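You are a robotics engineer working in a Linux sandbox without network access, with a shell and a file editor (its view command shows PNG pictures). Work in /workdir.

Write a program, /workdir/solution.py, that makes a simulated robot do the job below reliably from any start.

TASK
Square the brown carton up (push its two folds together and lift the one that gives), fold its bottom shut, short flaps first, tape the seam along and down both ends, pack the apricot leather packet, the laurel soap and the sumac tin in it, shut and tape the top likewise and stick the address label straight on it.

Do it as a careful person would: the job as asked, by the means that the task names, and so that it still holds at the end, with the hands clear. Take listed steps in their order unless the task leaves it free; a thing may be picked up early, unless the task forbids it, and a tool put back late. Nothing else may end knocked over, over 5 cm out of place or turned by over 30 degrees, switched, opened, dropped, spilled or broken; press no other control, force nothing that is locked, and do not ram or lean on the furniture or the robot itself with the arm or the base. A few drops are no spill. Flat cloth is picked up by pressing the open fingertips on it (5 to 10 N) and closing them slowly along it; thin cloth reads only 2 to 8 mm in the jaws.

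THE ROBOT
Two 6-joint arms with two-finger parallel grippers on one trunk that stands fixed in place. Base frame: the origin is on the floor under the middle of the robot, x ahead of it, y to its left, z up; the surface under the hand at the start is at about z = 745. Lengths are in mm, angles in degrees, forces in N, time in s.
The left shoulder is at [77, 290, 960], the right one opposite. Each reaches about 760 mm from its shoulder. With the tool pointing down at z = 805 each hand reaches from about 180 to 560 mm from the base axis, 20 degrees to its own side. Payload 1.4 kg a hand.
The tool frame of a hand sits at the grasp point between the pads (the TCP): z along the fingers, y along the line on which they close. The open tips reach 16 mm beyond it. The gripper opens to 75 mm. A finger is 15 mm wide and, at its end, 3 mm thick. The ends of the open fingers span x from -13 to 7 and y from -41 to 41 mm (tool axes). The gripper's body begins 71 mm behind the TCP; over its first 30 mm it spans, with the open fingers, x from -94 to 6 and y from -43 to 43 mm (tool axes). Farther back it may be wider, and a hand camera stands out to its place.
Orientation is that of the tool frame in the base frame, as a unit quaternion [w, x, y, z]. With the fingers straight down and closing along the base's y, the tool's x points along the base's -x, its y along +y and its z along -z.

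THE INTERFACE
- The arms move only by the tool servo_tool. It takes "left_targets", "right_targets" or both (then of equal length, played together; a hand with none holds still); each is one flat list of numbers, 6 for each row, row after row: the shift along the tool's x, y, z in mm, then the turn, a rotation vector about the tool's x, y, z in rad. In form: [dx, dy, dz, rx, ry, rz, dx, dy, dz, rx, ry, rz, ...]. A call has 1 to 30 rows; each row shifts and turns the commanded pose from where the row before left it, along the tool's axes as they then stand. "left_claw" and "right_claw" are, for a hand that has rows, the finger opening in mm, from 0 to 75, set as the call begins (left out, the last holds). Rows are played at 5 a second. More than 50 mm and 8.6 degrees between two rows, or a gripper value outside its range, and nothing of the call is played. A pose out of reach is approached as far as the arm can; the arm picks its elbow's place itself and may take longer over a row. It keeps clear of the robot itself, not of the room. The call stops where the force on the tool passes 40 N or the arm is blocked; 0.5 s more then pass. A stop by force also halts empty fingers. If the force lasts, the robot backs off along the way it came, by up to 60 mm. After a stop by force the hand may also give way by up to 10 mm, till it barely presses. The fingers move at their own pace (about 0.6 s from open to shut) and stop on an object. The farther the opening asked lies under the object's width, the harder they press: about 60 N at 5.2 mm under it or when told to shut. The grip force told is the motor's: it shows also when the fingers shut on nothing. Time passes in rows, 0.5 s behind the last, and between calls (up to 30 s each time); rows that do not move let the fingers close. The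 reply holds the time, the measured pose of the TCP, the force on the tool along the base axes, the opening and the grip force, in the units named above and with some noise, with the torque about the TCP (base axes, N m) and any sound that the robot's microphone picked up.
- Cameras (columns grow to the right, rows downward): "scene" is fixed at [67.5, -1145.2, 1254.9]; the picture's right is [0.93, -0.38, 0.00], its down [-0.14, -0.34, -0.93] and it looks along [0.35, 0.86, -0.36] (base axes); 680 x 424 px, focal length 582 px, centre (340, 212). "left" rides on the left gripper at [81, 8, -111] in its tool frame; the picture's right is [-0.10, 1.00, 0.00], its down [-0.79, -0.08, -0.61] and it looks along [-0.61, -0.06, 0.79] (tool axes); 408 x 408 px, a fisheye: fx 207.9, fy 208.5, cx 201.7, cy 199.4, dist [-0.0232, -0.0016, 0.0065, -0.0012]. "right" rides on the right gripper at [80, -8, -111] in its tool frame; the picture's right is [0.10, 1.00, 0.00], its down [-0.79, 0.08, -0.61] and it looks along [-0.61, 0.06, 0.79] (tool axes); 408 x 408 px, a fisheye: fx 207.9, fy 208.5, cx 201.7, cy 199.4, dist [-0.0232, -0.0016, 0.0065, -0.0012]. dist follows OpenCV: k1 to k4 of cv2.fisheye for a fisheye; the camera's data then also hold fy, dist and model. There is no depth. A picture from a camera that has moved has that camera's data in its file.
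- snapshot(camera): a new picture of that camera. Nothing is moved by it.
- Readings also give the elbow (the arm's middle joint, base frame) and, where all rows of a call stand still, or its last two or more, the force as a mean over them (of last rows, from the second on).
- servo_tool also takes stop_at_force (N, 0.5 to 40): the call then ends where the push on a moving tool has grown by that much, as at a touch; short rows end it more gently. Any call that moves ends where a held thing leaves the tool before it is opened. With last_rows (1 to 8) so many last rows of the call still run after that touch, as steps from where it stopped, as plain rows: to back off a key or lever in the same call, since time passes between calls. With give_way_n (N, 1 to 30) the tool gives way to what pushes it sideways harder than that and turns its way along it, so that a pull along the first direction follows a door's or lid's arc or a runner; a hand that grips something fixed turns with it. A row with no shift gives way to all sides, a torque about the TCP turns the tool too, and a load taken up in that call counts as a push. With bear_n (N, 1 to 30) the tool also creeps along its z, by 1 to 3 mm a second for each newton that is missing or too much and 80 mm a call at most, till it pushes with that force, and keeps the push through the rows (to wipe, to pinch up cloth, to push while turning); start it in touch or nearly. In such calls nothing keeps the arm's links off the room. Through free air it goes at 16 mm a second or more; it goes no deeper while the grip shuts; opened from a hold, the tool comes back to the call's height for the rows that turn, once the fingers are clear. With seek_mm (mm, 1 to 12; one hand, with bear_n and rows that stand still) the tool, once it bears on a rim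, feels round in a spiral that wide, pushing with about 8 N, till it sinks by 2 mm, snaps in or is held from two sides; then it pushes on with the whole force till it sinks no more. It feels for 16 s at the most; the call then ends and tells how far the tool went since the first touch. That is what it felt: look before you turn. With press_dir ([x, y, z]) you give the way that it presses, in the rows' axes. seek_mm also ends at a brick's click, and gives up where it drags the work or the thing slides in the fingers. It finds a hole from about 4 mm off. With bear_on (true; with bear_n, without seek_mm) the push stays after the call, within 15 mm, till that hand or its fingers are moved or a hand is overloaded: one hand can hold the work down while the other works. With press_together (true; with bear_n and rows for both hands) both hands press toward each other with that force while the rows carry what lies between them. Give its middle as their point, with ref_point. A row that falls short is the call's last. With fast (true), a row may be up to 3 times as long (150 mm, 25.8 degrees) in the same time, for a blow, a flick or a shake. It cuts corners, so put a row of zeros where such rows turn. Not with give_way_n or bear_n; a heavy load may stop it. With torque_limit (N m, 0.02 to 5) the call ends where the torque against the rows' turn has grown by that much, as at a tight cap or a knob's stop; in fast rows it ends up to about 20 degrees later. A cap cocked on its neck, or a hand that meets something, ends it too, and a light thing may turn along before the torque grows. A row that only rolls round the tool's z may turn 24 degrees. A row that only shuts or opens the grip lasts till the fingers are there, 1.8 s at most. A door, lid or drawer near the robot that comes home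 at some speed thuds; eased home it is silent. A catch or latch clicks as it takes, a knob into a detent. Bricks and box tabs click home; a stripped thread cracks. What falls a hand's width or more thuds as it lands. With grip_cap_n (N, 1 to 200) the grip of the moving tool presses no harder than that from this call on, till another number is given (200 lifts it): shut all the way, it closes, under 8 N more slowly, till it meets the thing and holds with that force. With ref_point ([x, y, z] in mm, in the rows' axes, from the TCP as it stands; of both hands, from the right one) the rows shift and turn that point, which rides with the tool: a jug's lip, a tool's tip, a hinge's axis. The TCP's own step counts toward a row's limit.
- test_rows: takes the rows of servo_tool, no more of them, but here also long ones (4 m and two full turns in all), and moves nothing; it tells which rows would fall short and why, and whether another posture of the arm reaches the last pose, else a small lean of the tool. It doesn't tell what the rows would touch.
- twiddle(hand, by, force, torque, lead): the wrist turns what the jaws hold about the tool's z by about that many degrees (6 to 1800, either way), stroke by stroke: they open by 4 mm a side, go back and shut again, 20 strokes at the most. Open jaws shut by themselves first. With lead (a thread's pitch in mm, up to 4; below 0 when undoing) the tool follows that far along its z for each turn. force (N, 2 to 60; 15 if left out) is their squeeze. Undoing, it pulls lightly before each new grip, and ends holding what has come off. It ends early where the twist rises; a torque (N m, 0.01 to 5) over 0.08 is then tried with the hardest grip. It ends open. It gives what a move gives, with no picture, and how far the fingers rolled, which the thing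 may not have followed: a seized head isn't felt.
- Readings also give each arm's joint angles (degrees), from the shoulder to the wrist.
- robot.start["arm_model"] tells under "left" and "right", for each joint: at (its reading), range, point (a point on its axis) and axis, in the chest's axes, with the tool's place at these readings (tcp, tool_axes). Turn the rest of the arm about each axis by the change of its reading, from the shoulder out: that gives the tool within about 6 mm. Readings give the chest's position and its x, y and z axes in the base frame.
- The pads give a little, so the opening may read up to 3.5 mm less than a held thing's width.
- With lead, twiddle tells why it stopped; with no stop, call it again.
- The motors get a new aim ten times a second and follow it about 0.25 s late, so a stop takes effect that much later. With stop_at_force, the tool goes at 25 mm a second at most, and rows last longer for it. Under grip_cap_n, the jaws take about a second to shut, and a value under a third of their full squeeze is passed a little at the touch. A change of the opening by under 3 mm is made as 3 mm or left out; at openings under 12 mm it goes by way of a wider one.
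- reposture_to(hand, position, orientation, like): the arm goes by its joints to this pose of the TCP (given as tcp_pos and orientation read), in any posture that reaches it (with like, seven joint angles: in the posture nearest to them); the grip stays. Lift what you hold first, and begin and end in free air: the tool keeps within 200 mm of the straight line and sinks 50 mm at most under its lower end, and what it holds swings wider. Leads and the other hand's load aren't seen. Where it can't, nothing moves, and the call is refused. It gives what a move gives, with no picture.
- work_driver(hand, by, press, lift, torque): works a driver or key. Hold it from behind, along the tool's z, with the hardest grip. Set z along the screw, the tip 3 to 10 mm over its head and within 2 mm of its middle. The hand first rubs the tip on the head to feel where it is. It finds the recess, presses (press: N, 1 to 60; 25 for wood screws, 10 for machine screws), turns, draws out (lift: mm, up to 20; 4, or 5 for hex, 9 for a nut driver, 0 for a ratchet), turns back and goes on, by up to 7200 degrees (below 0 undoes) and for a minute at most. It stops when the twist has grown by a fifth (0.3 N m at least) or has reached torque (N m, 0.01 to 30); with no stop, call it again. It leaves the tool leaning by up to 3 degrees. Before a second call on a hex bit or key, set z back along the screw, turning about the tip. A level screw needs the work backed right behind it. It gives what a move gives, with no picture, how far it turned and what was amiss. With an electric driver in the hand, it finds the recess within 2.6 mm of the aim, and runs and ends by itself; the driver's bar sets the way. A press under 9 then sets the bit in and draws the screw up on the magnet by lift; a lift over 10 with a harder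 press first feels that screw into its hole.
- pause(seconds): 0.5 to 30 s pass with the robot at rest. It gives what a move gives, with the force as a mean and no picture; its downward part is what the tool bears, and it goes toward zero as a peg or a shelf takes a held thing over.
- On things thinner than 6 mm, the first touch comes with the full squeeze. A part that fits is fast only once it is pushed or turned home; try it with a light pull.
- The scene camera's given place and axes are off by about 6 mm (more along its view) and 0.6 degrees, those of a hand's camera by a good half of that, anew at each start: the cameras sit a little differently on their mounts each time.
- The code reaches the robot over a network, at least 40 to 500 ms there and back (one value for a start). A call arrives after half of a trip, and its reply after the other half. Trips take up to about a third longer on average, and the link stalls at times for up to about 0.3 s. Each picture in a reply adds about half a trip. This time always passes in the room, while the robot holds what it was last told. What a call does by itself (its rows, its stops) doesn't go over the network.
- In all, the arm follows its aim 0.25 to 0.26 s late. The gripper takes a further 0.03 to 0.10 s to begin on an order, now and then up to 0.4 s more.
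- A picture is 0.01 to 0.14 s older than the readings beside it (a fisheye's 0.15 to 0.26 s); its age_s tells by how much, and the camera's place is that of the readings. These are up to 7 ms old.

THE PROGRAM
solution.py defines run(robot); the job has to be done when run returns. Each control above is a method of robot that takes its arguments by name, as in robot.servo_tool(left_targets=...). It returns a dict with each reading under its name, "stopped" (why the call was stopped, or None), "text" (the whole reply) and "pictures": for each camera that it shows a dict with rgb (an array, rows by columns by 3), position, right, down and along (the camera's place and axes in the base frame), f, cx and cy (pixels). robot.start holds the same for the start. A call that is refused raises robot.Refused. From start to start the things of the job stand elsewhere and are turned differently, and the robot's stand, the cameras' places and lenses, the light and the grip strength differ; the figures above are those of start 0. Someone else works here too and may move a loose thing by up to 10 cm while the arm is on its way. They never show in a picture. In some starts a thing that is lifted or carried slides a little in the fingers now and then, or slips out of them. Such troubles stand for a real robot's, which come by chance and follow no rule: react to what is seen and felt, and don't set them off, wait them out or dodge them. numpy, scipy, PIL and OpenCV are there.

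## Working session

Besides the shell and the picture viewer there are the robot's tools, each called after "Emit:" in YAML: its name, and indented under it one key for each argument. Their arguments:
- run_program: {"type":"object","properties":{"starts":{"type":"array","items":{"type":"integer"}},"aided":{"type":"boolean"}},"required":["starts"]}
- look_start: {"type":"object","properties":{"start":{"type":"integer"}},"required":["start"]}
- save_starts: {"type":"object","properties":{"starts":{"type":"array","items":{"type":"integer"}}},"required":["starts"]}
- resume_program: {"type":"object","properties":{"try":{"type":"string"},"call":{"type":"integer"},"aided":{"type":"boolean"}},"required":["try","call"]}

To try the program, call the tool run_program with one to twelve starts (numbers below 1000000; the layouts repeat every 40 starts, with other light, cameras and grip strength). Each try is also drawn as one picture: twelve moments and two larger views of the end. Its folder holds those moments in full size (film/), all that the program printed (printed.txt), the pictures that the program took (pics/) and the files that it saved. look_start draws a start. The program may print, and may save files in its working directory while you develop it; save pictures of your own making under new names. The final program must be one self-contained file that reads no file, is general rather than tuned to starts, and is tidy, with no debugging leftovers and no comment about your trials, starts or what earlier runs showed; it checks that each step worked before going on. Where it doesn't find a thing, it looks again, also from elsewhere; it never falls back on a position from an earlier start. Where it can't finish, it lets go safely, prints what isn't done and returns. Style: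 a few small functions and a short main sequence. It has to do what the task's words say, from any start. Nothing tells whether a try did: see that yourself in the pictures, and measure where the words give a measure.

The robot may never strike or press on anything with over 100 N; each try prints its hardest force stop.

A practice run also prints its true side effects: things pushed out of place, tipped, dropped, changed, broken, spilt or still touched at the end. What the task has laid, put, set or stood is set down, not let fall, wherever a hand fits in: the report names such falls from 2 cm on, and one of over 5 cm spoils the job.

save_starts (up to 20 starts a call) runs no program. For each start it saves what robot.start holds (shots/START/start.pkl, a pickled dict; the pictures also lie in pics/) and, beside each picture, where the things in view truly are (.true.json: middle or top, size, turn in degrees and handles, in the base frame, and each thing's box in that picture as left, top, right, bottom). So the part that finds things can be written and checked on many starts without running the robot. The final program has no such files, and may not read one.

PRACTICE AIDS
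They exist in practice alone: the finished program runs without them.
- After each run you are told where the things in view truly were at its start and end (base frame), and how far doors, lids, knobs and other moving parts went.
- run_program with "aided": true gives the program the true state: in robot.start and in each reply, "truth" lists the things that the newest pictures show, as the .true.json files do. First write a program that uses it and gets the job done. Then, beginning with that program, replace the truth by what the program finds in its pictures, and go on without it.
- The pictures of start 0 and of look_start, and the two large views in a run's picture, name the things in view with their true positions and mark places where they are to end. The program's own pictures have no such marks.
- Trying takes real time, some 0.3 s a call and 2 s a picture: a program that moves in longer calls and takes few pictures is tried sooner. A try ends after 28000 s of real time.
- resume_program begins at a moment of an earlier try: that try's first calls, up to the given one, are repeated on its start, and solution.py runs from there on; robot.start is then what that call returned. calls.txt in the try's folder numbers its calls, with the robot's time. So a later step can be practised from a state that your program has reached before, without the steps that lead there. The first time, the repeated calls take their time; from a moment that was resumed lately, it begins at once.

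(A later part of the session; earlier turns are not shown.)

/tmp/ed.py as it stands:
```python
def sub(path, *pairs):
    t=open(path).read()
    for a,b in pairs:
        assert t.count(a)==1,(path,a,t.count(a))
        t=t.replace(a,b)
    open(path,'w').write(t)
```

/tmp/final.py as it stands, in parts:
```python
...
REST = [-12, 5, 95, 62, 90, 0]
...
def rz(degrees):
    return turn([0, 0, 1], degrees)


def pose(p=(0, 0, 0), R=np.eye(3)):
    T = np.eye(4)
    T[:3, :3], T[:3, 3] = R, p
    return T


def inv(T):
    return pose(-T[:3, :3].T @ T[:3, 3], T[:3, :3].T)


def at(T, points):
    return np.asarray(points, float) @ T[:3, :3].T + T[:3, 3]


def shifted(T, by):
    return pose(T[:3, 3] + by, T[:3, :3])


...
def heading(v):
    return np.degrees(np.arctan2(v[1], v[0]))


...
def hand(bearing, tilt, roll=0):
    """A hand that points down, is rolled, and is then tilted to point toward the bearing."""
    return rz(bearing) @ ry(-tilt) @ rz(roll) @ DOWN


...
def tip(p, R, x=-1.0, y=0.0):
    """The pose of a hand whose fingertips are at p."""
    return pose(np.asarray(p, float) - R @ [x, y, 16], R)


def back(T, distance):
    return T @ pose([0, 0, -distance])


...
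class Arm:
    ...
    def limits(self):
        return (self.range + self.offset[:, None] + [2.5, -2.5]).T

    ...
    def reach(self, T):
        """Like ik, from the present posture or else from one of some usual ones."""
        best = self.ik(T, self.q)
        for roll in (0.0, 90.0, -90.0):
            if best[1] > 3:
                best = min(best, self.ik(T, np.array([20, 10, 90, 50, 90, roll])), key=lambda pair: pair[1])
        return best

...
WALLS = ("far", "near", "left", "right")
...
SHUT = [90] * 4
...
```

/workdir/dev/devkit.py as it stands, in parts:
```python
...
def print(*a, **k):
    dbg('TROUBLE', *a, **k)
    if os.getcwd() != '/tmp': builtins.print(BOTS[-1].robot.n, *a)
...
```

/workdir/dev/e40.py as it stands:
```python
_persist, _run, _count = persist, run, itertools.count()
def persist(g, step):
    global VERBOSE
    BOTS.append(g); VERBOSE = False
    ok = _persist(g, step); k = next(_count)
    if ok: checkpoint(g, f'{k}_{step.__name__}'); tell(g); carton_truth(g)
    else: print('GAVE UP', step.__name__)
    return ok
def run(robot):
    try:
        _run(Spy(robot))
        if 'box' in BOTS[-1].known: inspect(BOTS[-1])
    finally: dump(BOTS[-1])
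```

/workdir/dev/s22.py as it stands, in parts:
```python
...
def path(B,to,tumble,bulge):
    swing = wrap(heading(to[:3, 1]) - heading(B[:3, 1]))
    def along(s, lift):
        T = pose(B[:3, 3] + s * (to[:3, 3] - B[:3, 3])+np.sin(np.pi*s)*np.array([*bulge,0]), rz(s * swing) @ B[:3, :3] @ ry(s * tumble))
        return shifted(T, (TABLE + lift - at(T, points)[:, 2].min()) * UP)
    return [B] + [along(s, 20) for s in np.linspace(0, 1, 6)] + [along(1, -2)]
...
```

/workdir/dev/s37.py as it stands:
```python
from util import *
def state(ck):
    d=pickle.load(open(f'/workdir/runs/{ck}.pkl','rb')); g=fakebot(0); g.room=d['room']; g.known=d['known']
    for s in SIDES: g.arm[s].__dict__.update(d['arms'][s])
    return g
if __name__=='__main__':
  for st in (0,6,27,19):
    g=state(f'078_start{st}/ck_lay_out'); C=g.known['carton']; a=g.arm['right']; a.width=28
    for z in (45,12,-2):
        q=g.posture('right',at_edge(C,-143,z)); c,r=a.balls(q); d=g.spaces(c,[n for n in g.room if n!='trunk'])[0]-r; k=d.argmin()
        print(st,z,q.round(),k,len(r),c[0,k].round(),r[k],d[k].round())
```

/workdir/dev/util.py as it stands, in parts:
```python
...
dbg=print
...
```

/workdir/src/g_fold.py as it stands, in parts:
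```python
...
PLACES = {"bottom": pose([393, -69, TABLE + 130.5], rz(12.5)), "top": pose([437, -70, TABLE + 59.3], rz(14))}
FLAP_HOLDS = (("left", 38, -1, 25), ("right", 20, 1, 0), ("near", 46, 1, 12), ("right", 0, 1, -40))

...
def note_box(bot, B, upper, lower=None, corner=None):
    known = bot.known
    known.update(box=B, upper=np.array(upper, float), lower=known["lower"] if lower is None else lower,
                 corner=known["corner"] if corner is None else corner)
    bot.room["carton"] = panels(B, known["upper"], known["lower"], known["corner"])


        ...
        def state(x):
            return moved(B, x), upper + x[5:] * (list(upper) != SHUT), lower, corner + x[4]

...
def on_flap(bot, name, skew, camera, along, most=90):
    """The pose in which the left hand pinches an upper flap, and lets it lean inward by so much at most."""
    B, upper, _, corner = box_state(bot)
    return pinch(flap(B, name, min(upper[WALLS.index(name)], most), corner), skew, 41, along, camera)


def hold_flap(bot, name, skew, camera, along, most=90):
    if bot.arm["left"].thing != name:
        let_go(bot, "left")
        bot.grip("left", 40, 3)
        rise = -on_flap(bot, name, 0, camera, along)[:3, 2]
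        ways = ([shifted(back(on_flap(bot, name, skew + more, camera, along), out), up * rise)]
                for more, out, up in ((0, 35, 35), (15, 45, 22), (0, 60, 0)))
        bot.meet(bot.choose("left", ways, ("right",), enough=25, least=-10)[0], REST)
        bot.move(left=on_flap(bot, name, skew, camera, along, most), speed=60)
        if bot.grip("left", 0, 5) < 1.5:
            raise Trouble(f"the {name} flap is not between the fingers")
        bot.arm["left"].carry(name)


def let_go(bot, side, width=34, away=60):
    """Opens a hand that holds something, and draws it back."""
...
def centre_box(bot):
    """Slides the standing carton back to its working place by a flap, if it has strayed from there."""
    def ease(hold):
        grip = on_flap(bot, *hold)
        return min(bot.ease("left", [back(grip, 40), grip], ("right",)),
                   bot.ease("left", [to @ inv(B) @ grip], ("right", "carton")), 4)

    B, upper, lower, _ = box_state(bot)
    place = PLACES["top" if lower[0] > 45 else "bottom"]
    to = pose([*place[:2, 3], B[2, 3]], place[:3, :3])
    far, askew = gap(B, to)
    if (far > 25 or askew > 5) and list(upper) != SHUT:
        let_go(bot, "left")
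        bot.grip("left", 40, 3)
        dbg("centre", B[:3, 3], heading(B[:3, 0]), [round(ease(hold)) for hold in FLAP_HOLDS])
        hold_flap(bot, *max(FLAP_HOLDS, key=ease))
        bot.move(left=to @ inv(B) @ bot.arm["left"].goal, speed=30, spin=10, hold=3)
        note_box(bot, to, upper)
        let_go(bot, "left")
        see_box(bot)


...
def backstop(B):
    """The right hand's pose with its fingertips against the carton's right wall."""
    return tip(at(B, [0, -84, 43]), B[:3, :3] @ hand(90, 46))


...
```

```bash
cd /workdir; cat > /tmp/e.py <<'E'
import sys; sys.path.insert(0,'/tmp')
from ed import sub
sub('/workdir/src/g_fold.py',
('''FLAP_HOLDS = (("left", 38, -1, 25), ("right", 20, 1, 0), ("near", 46, 1, 12), ("right", 0, 1, -40))''',
 '''FLAP_HOLDS = (("left", 35, -1, 0), ("right", 20, 1, 0), ("left", 35, -1, 65), ("near", 46, 1, 12), ("right", 35, 1, -65))'''),
('''        return min(bot.ease("left", [back(grip, 40), grip], ("right",)),
                   bot.ease("left", [to @ inv(B) @ grip], ("right", "carton")), 4)
''','''        return min(bot.ease("left", [back(grip, 60), grip, to @ inv(B) @ grip], ("right", "carton")), 20)
'''),
('''        let_go(bot, "left")
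        bot.grip("left", 40, 3)
        dbg("centre", B[:3, 3], heading(B[:3, 0]), [round(ease(hold)) for hold in FLAP_HOLDS])
        hold_flap(bot, *max(FLAP_HOLDS, key=ease))
''','''        dbg("centre", B[:3, 3], heading(B[:3, 0]), [round(ease(hold)) for hold in FLAP_HOLDS])
        hold_flap(bot, *max((hold for hold in FLAP_HOLDS if upper[WALLS.index(hold[0])] < 80), key=ease, default=FLAP_HOLDS[1]))
'''))
E
python3 /tmp/e.py; dev/mk.sh dev/e40.py; cd dev; cat > s42.py <<'E'
from s37 import *
g=state('089_start65/ck_12_pack'); L=g.arm['left']; L.width=40; g.arm['right'].q=np.array(REST,float); L.q=np.array(REST,float)
for nm,lower in (('top',SHUT),('bottom',[0]*4)):
  for upper in ([0,3,3,3],[95,95,0,3],[95,95,0,53],[95,95,53,53]):
    if nm=='bottom' and upper[2]<10: upper=[*upper[:2],-25,upper[3]]
    to=PLACES[nm]; res=[]; cover=0; N=0
    for dx,dy,dyaw in itertools.product((-45,45),(-45,45),(-22,0,22)):
        B=shifted(to@pose(R=rz(dyaw)),[dx,dy,0]); note_box(g,B,upper,lower,92)
        e=[]
        for h in FLAP_HOLDS:
            grip=on_flap(g,*h)
            e.append(g.ease("left",[back(grip,60),grip,to@inv(B)@grip],("right","carton")) if upper[WALLS.index(h[0])]<80 else -99)
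        res.append(e)
    res=np.array(res); print(nm,upper,(res>0).sum(0),'covered',(res>0).any(1).sum(),'of',len(res))
# pushing aside
R=g.arm['right']; R.width=70
for x,y in ((437,-70),(465,-70),(465,-100),(420,-95)):
  out=[]
  for yaw in (0,8,14,18,22,28):
    B=pose([x,y,803],rz(yaw)); note_box(g,B,SHUT,SHUT,92); L.q=np.array(REST,float)
    row=[]
    for b,t in ((90,46),(80,46),(70,46),(90,35)):
        s=tip(at(B,[0,-84,43]),B[:3,:3]@hand(b,t)); row.append(round(g.ease('right',[shifted(s,-25*B[:3,1]),s,shifted(s,120*B[:3,1])],('carton','left'))))
    out.append((yaw,row))
  print(x,y,*out)
E
python3 s42.py
```

```text
top [0, 3, 3, 3] [10  0  8 12  0] covered 12 of 12
top [95, 95, 0, 3] [10  0 10  0  0] covered 10 of 12
top [95, 95, 0, 53] [10 12 10  0 12] covered 12 of 12
top [95, 95, 53, 53] [ 0 12  0  0 12] covered 12 of 12
bottom [0, 3, -25, 3] [12  0 12 12  0] covered 12 of 12
bottom [95, 95, -25, 3] [12  0 12  0  0] covered 12 of 12
bottom [95, 95, -25, 53] [12 12 12  0 12] covered 12 of 12
bottom [95, 95, 53, 53] [ 0 12  0  0 12] covered 12 of 12
437 -70 (0, [95, 95, 95, 100]) (8, [63, 95, 95, 83]) (14, [39, 81, 96, 61]) (18, [24, 65, 96, 46]) (22, [5, 49, 92, 31]) (28, [-94, 17, 63, 5])
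465 -70 (0, [96, 95, 96, 100]) (8, [62, 96, 96, 71]) (14, [29, 76, 96, 46]) (18, [5, 53, 96, 28]) (22, [-82, 30, 79, 9]) (28, [-128, -58, 45, -93])
465 -100 (0, [78, 87, 90, 93]) (8, [45, 87, 89, 62]) (14, [16, 61, 92, 38]) (18, [-53, 40, 87, 21]) (22, [-104, 17, 65, 3]) (28, [-171, -82, 31, -103])
420 -95 (0, [81, 88, 94, 100]) (8, [48, 90, 90, 70]) (14, [25, 66, 92, 50]) (18, [12, 50, 93, 36]) (22, [0, 36, 77, 24]) (28, [-73, 15, 55, 6])
```

```bash
cd /workdir/dev; cat > s42.py <<'E'
from s37 import *
g=state('089_start65/ck_12_pack'); L=g.arm['left']; L.width=40; g.arm['right'].q=np.array(REST,float); L.q=np.array(REST,float)
R=g.arm['right']; R.width=70; print(R.limits().round())
for x,y,z in ((437,-70,803),(462,-80,803),(393,-69,876),(418,-75,876)):
  for yaw in (14,19,25):
    B=pose([x,y,z],rz(yaw)); note_box(g,B,SHUT,SHUT,92); row=[]
    for b,t,r in ((90,46,0),(80,46,14),(70,46,27),(90,40,0),(90,55,0),(84,46,0)):
        s=tip(at(B,[0,-84,43]),B[:3,:3]@hand(b,t,r)); row.append([round(g.ease('right',[p],('carton','left'))) for p in (shifted(s,-25*B[:3,1]),shifted(s,120*B[:3,1]))])
    s=shifted(backstop(B),-25*B[:3,1]); print(x,y,z,yaw,*row,R.reach(s)[0].round())
E
python3 s42.py
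```

```text
[[-145.  -86.    4.  -87.    4. -118.]
 [ 171.  115.  172.   84.  175.  113.]]
437 -70 803 14 [39, 99] [38, 93] [43, 88] [52, 100] [16, 84] [64, 99] [   3.   44.   78.   69.   45. -105.]
437 -70 803 19 [21, 97] [18, 93] [22, 88] [34, 95] [-48, 84] [44, 99] [   4.   50.   68.   77.   46. -111.]
437 -70 803 25 [-62, 71] [-46, 77] [-44, 82] [6, 75] [-118, 57] [15, 99] [   5.   57.   54.   84.   48. -118.]
462 -80 803 14 [27, 99] [32, 93] [36, 88] [38, 96] [3, 84] [54, 99] [   2.   50.   67.   75.   45. -107.]
462 -80 803 19 [-44, 78] [12, 93] [15, 88] [13, 78] [-97, 74] [26, 99] [   3.   57.   54.   84.   46. -113.]
462 -80 803 25 [-140, 51] [-53, 66] [-52, 72] [-81, 56] [-137, 37] [-60, 80] [   3.   70.   27.   84.   48. -118.]
393 -69 876 14 [24, 99] [41, 133] [46, 139] [32, 91] [7, 95] [47, 122] [   4.   29.   85.   76.   45. -104.]
393 -69 876 19 [3, 79] [20, 115] [24, 120] [14, 75] [-71, 83] [26, 104] [   5.   35.   76.   83.   46. -110.]
393 -69 876 25 [-84, 55] [-43, 89] [0, 94] [-57, 56] [-122, 50] [0, 80] [   5.   42.   65.   84.   47. -117.]
418 -75 876 14 [11, 84] [36, 127] [41, 130] [20, 78] [-54, 93] [35, 110] [   3.   36.   75.   81.   45. -106.]
418 -75 876 19 [-63, 64] [15, 105] [19, 110] [0, 61] [-104, 65] [12, 90] [   4.   42.   65.   84.   46. -112.]
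418 -75 876 25 [-129, 39] [-49, 79] [-47, 84] [-93, 41] [-212, 31] [-73, 65] [   4.   50.   49.   84.   48. -118.]
```

```bash
cd /workdir/runs; for d in 089_* 087_start1*; do awk '/checkpoint (7|13)_/{f=1;n=0} f&&/^-?[0-9]+:/{n++; if(n==2){s=$0; sub(/ [0-9]+ free.*/,"",s); sub(/TROUBLE.*/,"",s); k=split(s,a," "); printf "%s | ", a[k-3] " " a[k-2] " " a[k-1] " " a[k] " n" k; f=0}}' $d/dev.txt; echo $d; done
```

```text
75:-3/-11 90:-0/-13 90:0/-13 90:0/-13 n10 | 70:-3/-9 85:-4/-10 90:1/-11 90:1/-11 n8 | 089_start159
90:14/-2 90:14/-3 90:14/-3 90:14/-3 n26 | 089_start181
63:-2/-6 78:-5/-7 90:-3/-8 90:-3/-7 n9 | 70:-2/-8 85:-4/-10 90:-0/-10 90:-0/-10 n8 | 089_start235
63:2/-3 78:4/-4 90:13/-8 90:12/-6 n9 | 70:-3/-8 85:-4/-10 90:-0/-10 90:-1/-10 n8 | 089_start65
75:-4/-12 90:-2/-10 90:-2/-8 90:-2/-8 n10 | 69:-3/-11 84:-4/-10 90:-0/-10 90:-0/-10 n8 | 089_start68
60:1/-14 75:-1/-13 90:-2/-11 90:-2/-10 n9 | 71:-3/-7 86:-5/-7 90:-4/-7 90:-4/-7 n8 | 089_start69
61:0/-8 76:-3/-9 90:-3/-9 90:-3/-9 n9 | 70:-2/-5 85:-6/-6 90:-2/-6 90:-2/-6 n8 | 089_start70
75:-1/-19 90:-1/-14 90:-1/-11 90:-1/-8 n10 | 64:-4/-8 79:-5/-9 90:-1/-7 90:-2/-7 n8 | 089_start72
61:1/-6 76:-4/-7 90:-2/-8 90:-2/-8 n9 | 69:-2/-5 84:-4/-5 90:-5/-5 90:-5/-4 n8 | 089_start74
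74:-1/-12 89:-1/-13 90:-0/-9 90:0/-8 n10 | 67:-4/-9 82:-7/-8 90:-1/-9 90:-1/-9 n8 | 089_start76
63:-2/-5 78:-3/-5 90:-3/-6 90:-3/-7 n9 | 71:-2/-6 86:-5/-7 90:-3/-6 90:-3/-6 n8 | 089_start83
74:-2/-10 89:-1/-11 90:1/-10 90:1/-9 n10 | 66:-3/-13 81:-5/-11 90:1/-12 90:1/-12 n8 | 089_start87
60:0/-4 75:-6/-6 90:0/-7 90:1/-6 n9 | 70:-3/-6 85:-5/-7 90:-0/-7 90:-0/-7 n8 | 087_start129
61:-0/-7 76:-2/-8 90:-1/-9 90:-1/-9 n9 | 68:-1/-11 83:-4/-13 90:1/-14 90:1/-14 n8 | 087_start131
60:-1/-7 75:-4/-10 90:0/-11 90:0/-11 n9 | 68:-3/-9 83:-5/-10 90:0/-10 90:-0/-10 n8 | 087_start141
62:-1/-4 77:-4/-5 90:-2/-6 90:-3/-5 n9 | 70:-2/-8 85:-7/-8 90:-3/-8 90:-4/-8 n8 | 087_start146
74:-2/-19 89:-2/-14 90:-2/-12 90:-1/-9 n10 | 087_start155
61:0/-5 76:-1/-5 90:-2/-7 90:-2/-7 n9 | 70:-3/-7 85:-4/-8 90:-1/-9 90:-0/-9 n8 | 087_start157
74:-1/-18 89:-2/-14 90:-1/-13 90:-2/-9 n10 | 66:-2/-11 81:-8/-12 90:-2/-8 90:-2/-6 n8 | 087_start17
```

```bash
cd /workdir; ls; wc -l src/*.py
```

```text
dev
pics
runs
shots
solution.py
src
start0
v
   606 src/a_core.py
   191 src/c_vision.py
    98 src/d_survey.py
   120 src/d_trays.py
    55 src/e_carton.py
   242 src/f_square.py
   248 src/g_fold.py
   319 src/h_tape.py
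    98 src/i_turn.py
   111 src/j_pack.py
   145 src/k_label.py
    78 src/m_main.py
  2311 total
```

```bash
cd /workdir; cat src/h_tape.py
```

```text
# ---------------------------------------------------------------- taping

ROLLER = np.array([103, -59, 34.0])
GUN_BALLS = [(0, 0, 34, 56), (103, -59, 22, 13), (103, -59, 46, 13), (70, -35, 12, 22), (70, -35, 45, 20),
             *[(x, -27.5, 32, 20) for x in (-90, -120, -150, -172)]]
HOLD = 22
GUN_GRIP = tip([-72, -27.5, 12], ry(-40) @ DOWN)
CROSSWISE = (-80, -90, -70, -100)  # half way round, as far as the wrist can turn the gun in one go
TOP_GRIPS = [tip([x, -27.5, 12], ry(lean) @ rz(about) @ DOWN) for x, lean, about in (
    (-78, 0, 180), (-78, -10, 180), (-78, 10, 180), (-78, -30, 0), (-86, -20, 0), (-72, -40, 0), (-96, -10, 0))]


def hold_gun(bot, held):
    """Notes how the gun lies in the right hand."""
    bot.known["held"] = held
    balls = [(*at(held, ball[:3]), ball[3]) for ball in GUN_BALLS]
    bot.arm["right"].carry("gun", 4.0, at(held, [-10, -10, 30]), at(held, ROLLER), balls)


def rolling(bot, x, z, angle):
    """The right hand's pose with the gun's roller at this place over the seam and its nose down by the angle."""
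    return bot.known["box"] @ pose([x, 0, z], ry(angle) @ rx(90)) @ pose(-ROLLER) @ inv(bot.known["held"])


def handle_rim(view):
    """The outline of the gun's red handle, whose end fills the middle of the right camera's picture."""
    red = cv2.morphologyEx(np.uint8(shades(view)[..., 0] > 0.4), cv2.MORPH_OPEN, np.ones((5, 5)))
    rims = [rim for rim in cv2.findContours(red, cv2.RETR_EXTERNAL, cv2.CHAIN_APPROX_NONE)[0] if len(rim) > 250]
    if not rims or view.opening < 15:
        raise Trouble("the tape gun is not in the hand")
    return max(rims, key=cv2.contourArea)


def check_gun(bot):
    """Measures how far the gun has turned (degrees) and slid (mm) in the fingers; returns the picture too."""
    def slid(x):
        return pose(R=ry(x[0] - 1)) @ held @ pose([x[1] - 1, 0, 0])

    def misfit(x):
        return [cv2.pointPolygonTest(rim, uv, True) for uv in view.pixels(at(view.hand @ slid(x), points)).tolist()]

    view, (held, points), x = bot.look("right"), bot.known["gripped"], np.ones(2)
    rim = handle_rim(view)
    view.covered = [cv2.convexHull(rim)]
    for scale in (20, 2):
        x = least_squares(misfit, x, loss="cauchy", f_scale=scale, diff_step=0.05).x
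    dbg("slid", x - 1)
    hold_gun(bot, slid(x))
    return np.abs(x - 1), view


def grip_gun(bot, grip):
    bot.go("right", shifted(grip, 60 * UP), 50)
    bot.settle("right", shifted(grip, 35 * UP))
    bot.move(right=grip, speed=50, hold=2)
    if not 17 < bot.grip("right", 0, 7) < 27:
        raise Trouble("the tape gun's handle is not between the fingers")


def lay_gun(bot, G):
    """Lowers the gun to this place and lets go of it."""
    down = G @ inv(bot.known["held"])
    bot.move(right=shifted(down, 15 * UP), speed=50, hold=2)
    bot.move(right=shifted(down, 2 * UP), speed=20, hold=1)
    bot.arm["right"].carry()
    note(bot, "gun", G)
    bot.move(right=down, hold=3)
    bot.grip("right", 50)
    bot.move(right=shifted(down, 70 * UP), speed=80)


def gun_ease(bot, G):
    """How well the hand can take the gun up for work while the carton stands at either of its places."""
    bot.room["places"] = [part for B in PLACES.values() for part in panels(B, [90, 90, 50, 50], [0] * 4)]
    ease = bot.ease("right", [shifted(G @ GUN_GRIP, z * UP) for z in (70, 0)], ("gun", "gun tray", "table", "left"))
    del bot.room["places"]
    return ease


def gun_room(bot, G):
    """How far the gun at G keeps from the other things."""
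    balls = np.array(GUN_BALLS)
    return (bot.spaces(at(G, balls[:, :3]), ("gun", "gun tray", "table", "trunk")) - balls[:, 3]).min()


def gun_places(bot, angles):
    """Places on the tray where the gun can lie at one of the angles; those with more room come first."""
    def room(T):
        inside = half - np.abs(at(inv(tray) @ T, body[:, :3])[:, :2]) - body[:, 3:]
        return min(inside.min(), gun_room(bot, T), T[1, 3] - bot.known["edge"] - 10)

    tray, half, body = bot.known["gun tray"], np.divide(TRAYS["gun tray"][3], 2), np.array(GUN_BALLS[:5])
    for angle in angles:
        places = [pose(at(tray, [x, y, 0]), rz(angle)) for x in range(-110, 111, 10) for y in range(-70, 71, 10)]
        yield from (T for T in sorted(places, key=room)[:-9:-1] if room(T) > 7)


def shift_gun(bot, places):
    """Takes the lying gun from above, and lays it down at the first of the places that the hand gets it to."""
    def ways():
        for to in places:
            swing = [shifted(blend(G, to, s), 55 * UP) for s in np.linspace(0, 1, 7)]
            if min(gun_room(bot, T) for T in swing) > 5:
                yield from ([T @ grip for T in (swing[0], G, *swing, to)] for grip in TOP_GRIPS)

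    G = bot.known["gun"]
    _, grip, *swing, end = bot.choose("right", ways(), ("gun", "gun tray", "table"), enough=15)
    dbg('grip', (inv(G) @ grip)[:3, 3], (inv(G) @ grip)[0, :3], bot.ease('right', [grip, *swing, end], ('gun', 'gun tray', 'table')))
    grip_gun(bot, grip)
    hold_gun(bot, inv(grip) @ G)
    bot.known["rack"] = end @ inv(grip) @ G
    del bot.room["gun"]
    bot.move(right=swing, speed=60, spin=25)
    snap(bot, "turned")
    lay_gun(bot, bot.known["rack"])
    return see(bot, "right", "gun")


def rack_gun(bot):
    """Looks at the gun, and turns it on its tray if the hand could not take it up for work as it lies."""
    bot.go("left", REST)
    bot.grip("right", 50)
    G = see(bot, "right", "gun")
    if "held" not in bot.known:
        bot.known["gun home"] = bot.known["rack"] = G
    if abs(heading(G[:3, 0])) > 120:
        G = shift_gun(bot, gun_places(bot, CROSSWISE))
    if gun_ease(bot, G) < 0 or abs(heading(G[:3, 0])) > 60:
        shift_gun(bot, (T for T in gun_places(bot, (0, 10, -10, 20, -20, 30)) if gun_ease(bot, T) > 20))


def lift_gun(bot):
    rack_gun(bot)
    G = bot.known["gun"]
    grip_gun(bot, G @ GUN_GRIP)
    view = bot.look("right")
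    eye, held = inv(G) @ view.T, inv(view.hand) @ G
    rays = view.bearings(handle_rim(view)[::6, 0]) @ eye[:3, :3].T
    bot.known["gripped"] = held, rays * (-182 - eye[0, 3]) / rays[:, :1] + eye[:3, 3]
    hold_gun(bot, held)
    del bot.room["gun"]
    bot.move(right=shifted(G @ GUN_GRIP, 90 * UP), speed=60)
    bot.go("right", shifted(rolling(bot, 60, 50, 50), -170 * bot.known["box"][:3, 1]), hold=2)


def take_gun(bot):
    """Takes the gun by its handle and stands it up; takes it anew if it turns in the fingers."""
    for n in range(5):
        try:
            lift_gun(bot)
            if (check_gun(bot)[0] < [2 + n, 3.5 + n]).all():
                return
            put_gun(bot)
        except Dropped as trouble:
            print(trouble)
            note(bot, "gun", pose(at(bot.arm["right"].true(), bot.known["held"][:3, 3]), bot.known["gun"][:3, :3]))
    raise Trouble("the tape gun keeps slipping in the fingers")


def put_gun(bot):
    """Lays the gun back on its tray."""
    if bot.arm["right"].thing == "gun":
        bot.go("right", shifted(bot.known["rack"] @ inv(bot.known["held"]), 70 * UP), hold=2)
        with contextlib.suppress(Trouble):
            check_gun(bot)
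        lay_gun(bot, bot.known["rack"])


def return_gun(bot):
    """Sees to it that the gun lies as it was found."""
    if "held" not in bot.known:
        return
    home = bot.known["gun home"]
    bot.grip("right", 50)
    G = see(bot, "right", "gun")
    for _ in range(4):
        far, askew = gap(G, home)
        if far < 20 and askew < 12:
            return
        G = shift_gun(bot, gun_places(bot, CROSSWISE) if askew > 130 else [home])
    raise Trouble("the tape gun does not get back to its place")


def hold_down(bot, x, bearing, tilt, steps):
    """Presses on the top with the left hand's open fingertips, one on each long flap."""
    def on(z):
        return tip(at(B, [x, 0, z]), B[:3, :3] @ hand(bearing, tilt), x=4)

    B = bot.known["box"]
    bot.go("left", on(steps[0][0] + 25), 75)
    bot.arm["left"].carry(contact=(4, 0, 16))
    for z, force in steps:
        bot.move(left=on(z), left_push=-force * UP, speed=30, hold=1)
    note_box(bot, B, SHUT)


def lift_off(bot):
    left, B = bot.arm["left"], bot.known["box"]
    bot.move(left=left.goal, left_push=0 * UP, hold=1)
    bot.move(left=[shifted(left.goal, B[:3, :3] @ by) for by in ([-10, 10, 14], [-20, 140, 35])], speed=80)
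    left.carry()


def roll(bot, x, z, angle, along=0, up=0, tries=1):
    """Leads the roller to a place over the seam with this push, and tells where it got to."""
    B, left, right, off = bot.known["box"], bot.arm["left"], bot.arm["right"], np.zeros(3)
    brace = dict(left=left.goal, left_push=B[:3, :3] @ [-0.4 * along, 0, -HOLD]) if left.push.any() else {}
    for _ in range(tries):
        aim = shifted(rolling(bot, x, z, angle), B[:3, :3] @ [-off[0], bot.known["aside"], -off[2]])
        if not bot.move(right=aim, right_push=B[:3, :3] @ [along, 0, up], speed=30, spin=15, hold=2, **brace):
            raise Trouble("the tape gun is stuck")
        got = at(inv(B) @ right.true(), right.contact)
        bot.known["aside"] = np.clip(bot.known["aside"] - 0.7 * got[1], -25, 25)
        off = (got - [x, 0, z]) * [along == 0, 0, up == 0] * 0.8
        dbg(bot.robot.n, np.array([x, z, angle]), got, right.felt() @ B[:3, :3])
    return got


def lay_tape(bot, where, way):
    """Presses the roller along the way, and again harder unless the tape is heard to come off its roll."""
    bot.heard = ""
    for harder in (1, 1.4):
        for x, z, angle, along, up in way:
            got = roll(bot, x, z, angle, harder * along, harder * up, 2 if up == 0 else 1)
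            if np.abs(got - [x, 0, z]).max() > 22:
                raise Trouble(f"the roller has lost {where}")
        if "rip" in bot.heard:
            return
    raise Trouble(f"no tape is laid on {where}")


def see_seam(bot):
    """Measures the carton from the hand that holds the gun, so that the arm's errors drop out."""
    def model(x):
        return panels(moved(B, x), SHUT, bot.known["lower"], bot.known["corner"])

    B = bot.known["box"]
    x, quality = fit([check_gun(bot)[1]], model, (7, 7, 1.5, 5))
    if quality < 0.3:
        raise Trouble("the seam is not to be seen")
    note_box(bot, moved(B, x), SHUT)


def tape_far_end(bot):
    hold_down(bot, 3 * bot.tries - 65, -41, 38, ((100, 0), (86, 5), (74, 9), (63, 13), (60, HOLD)))
    bot.go("right", rolling(bot, 160, 10, 66), hold=3)
    see_seam(bot)
    roll(bot, 138, 4, 73, tries=2)
    steep = easiest(bot, (78, 77, 76), lambda angle: [rolling(bot, 124, 4, angle)], 28)
    dbg("steep", steep)
    end = roll(bot, 126, 4, steep, -2, tries=2)[0]
    way = [(end - 3, z, angle, -5.5, 0) for z, angle in ((4, steep), (26, steep - 3.5), (46, 68))]
    lay_tape(bot, "the far end", way)
    snap(bot, "far")
    roll(bot, end, 52, 65, -1)
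    roll(bot, end + 2, 76, 64)
    return end - 11.5


def tape_seam(bot, edge):
    for x in np.arange(edge - 12, edge - 40, -9):
        roll(bot, x, 80, 65, tries=2)
        top = roll(bot, x, 71, 65, up=-2)[2]
        if top > 62:
            break
    lay_tape(bot, "the top", [(x, top, 65, -1, -7), (x - 28, top, 66, -1.5, -9)])
    lift_off(bot)
    check_gun(bot)
    lay_tape(bot, "the top", [(x, top, angle, -0.5, -7.5) for x, angle in ((40, 52), (-30, 48), (-101, 47))])
    return top - 11.5


def tape_near_end(bot, top):
    hold_down(bot, 35, -70, 45, ((63, 0), (60, HOLD)))
    roll(bot, -108, top + 12, 46, up=-2)
    below = top - 13 - 2 * bot.tries
    for x in (-130, -140, -150):
        roll(bot, x, top + 10, 45)
        if roll(bot, x, below, 44)[2] < top:
            break
    end = roll(bot, -127, below, 44, 1.5, tries=2)[0]
    way = [(end + 2, z, angle, 5.5, 0) for z, angle in ((below, 44), (top - 30, 43), (top - 46, 43))]
    lay_tape(bot, "the near end", way)
    return end


def cut_tape(bot, end, top):
    """Tips the blade onto the tape; if that does not part it, it parts as the gun is drawn away."""
    bot.heard = ""
    for out, angle in ((-2, 49), (0, 55), (4, 62), (8, 68)):
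        if "snap" not in bot.heard:
            roll(bot, end - out, top - 44, angle, 4)
    snap(bot, "cut")
    roll(bot, end - 18, top - 40, 55)
    roll(bot, end - 18, top + 50, 50)
    roll(bot, end - 8, top + 95, 44)
    lift_off(bot)


def tape(bot):
    """Rolls one strip up the far wall, along the seam and down the near wall, cuts it, and looks at it."""
    if not bot.known.get("rolled"):
        centre_box(bot)
        take_gun(bot)
        doubt(bot)
        bot.known["aside"] = 0
        top = tape_seam(bot, tape_far_end(bot))
        cut_tape(bot, tape_near_end(bot, top), top)
        bot.known["rolled"] = True
    put_gun(bot)
    views = see_box(bot, favour=0.035)
    bot.known["rolled"] = False
    seam = [plan_view([view], bot.known["box"] @ pose([0, 0, 59]), range(-100, 101, 5), (-6, 0, 6)) for view in views]
    covered = colours(np.array(seam))["orange"].max((0, 2))
    dbg("seam", covered.round(1), bot.known["upper"])
    if covered.mean() < 0.9 or bot.known["upper"][2:].min() < 80:
        raise Trouble("the tape does not hold the seam")
```

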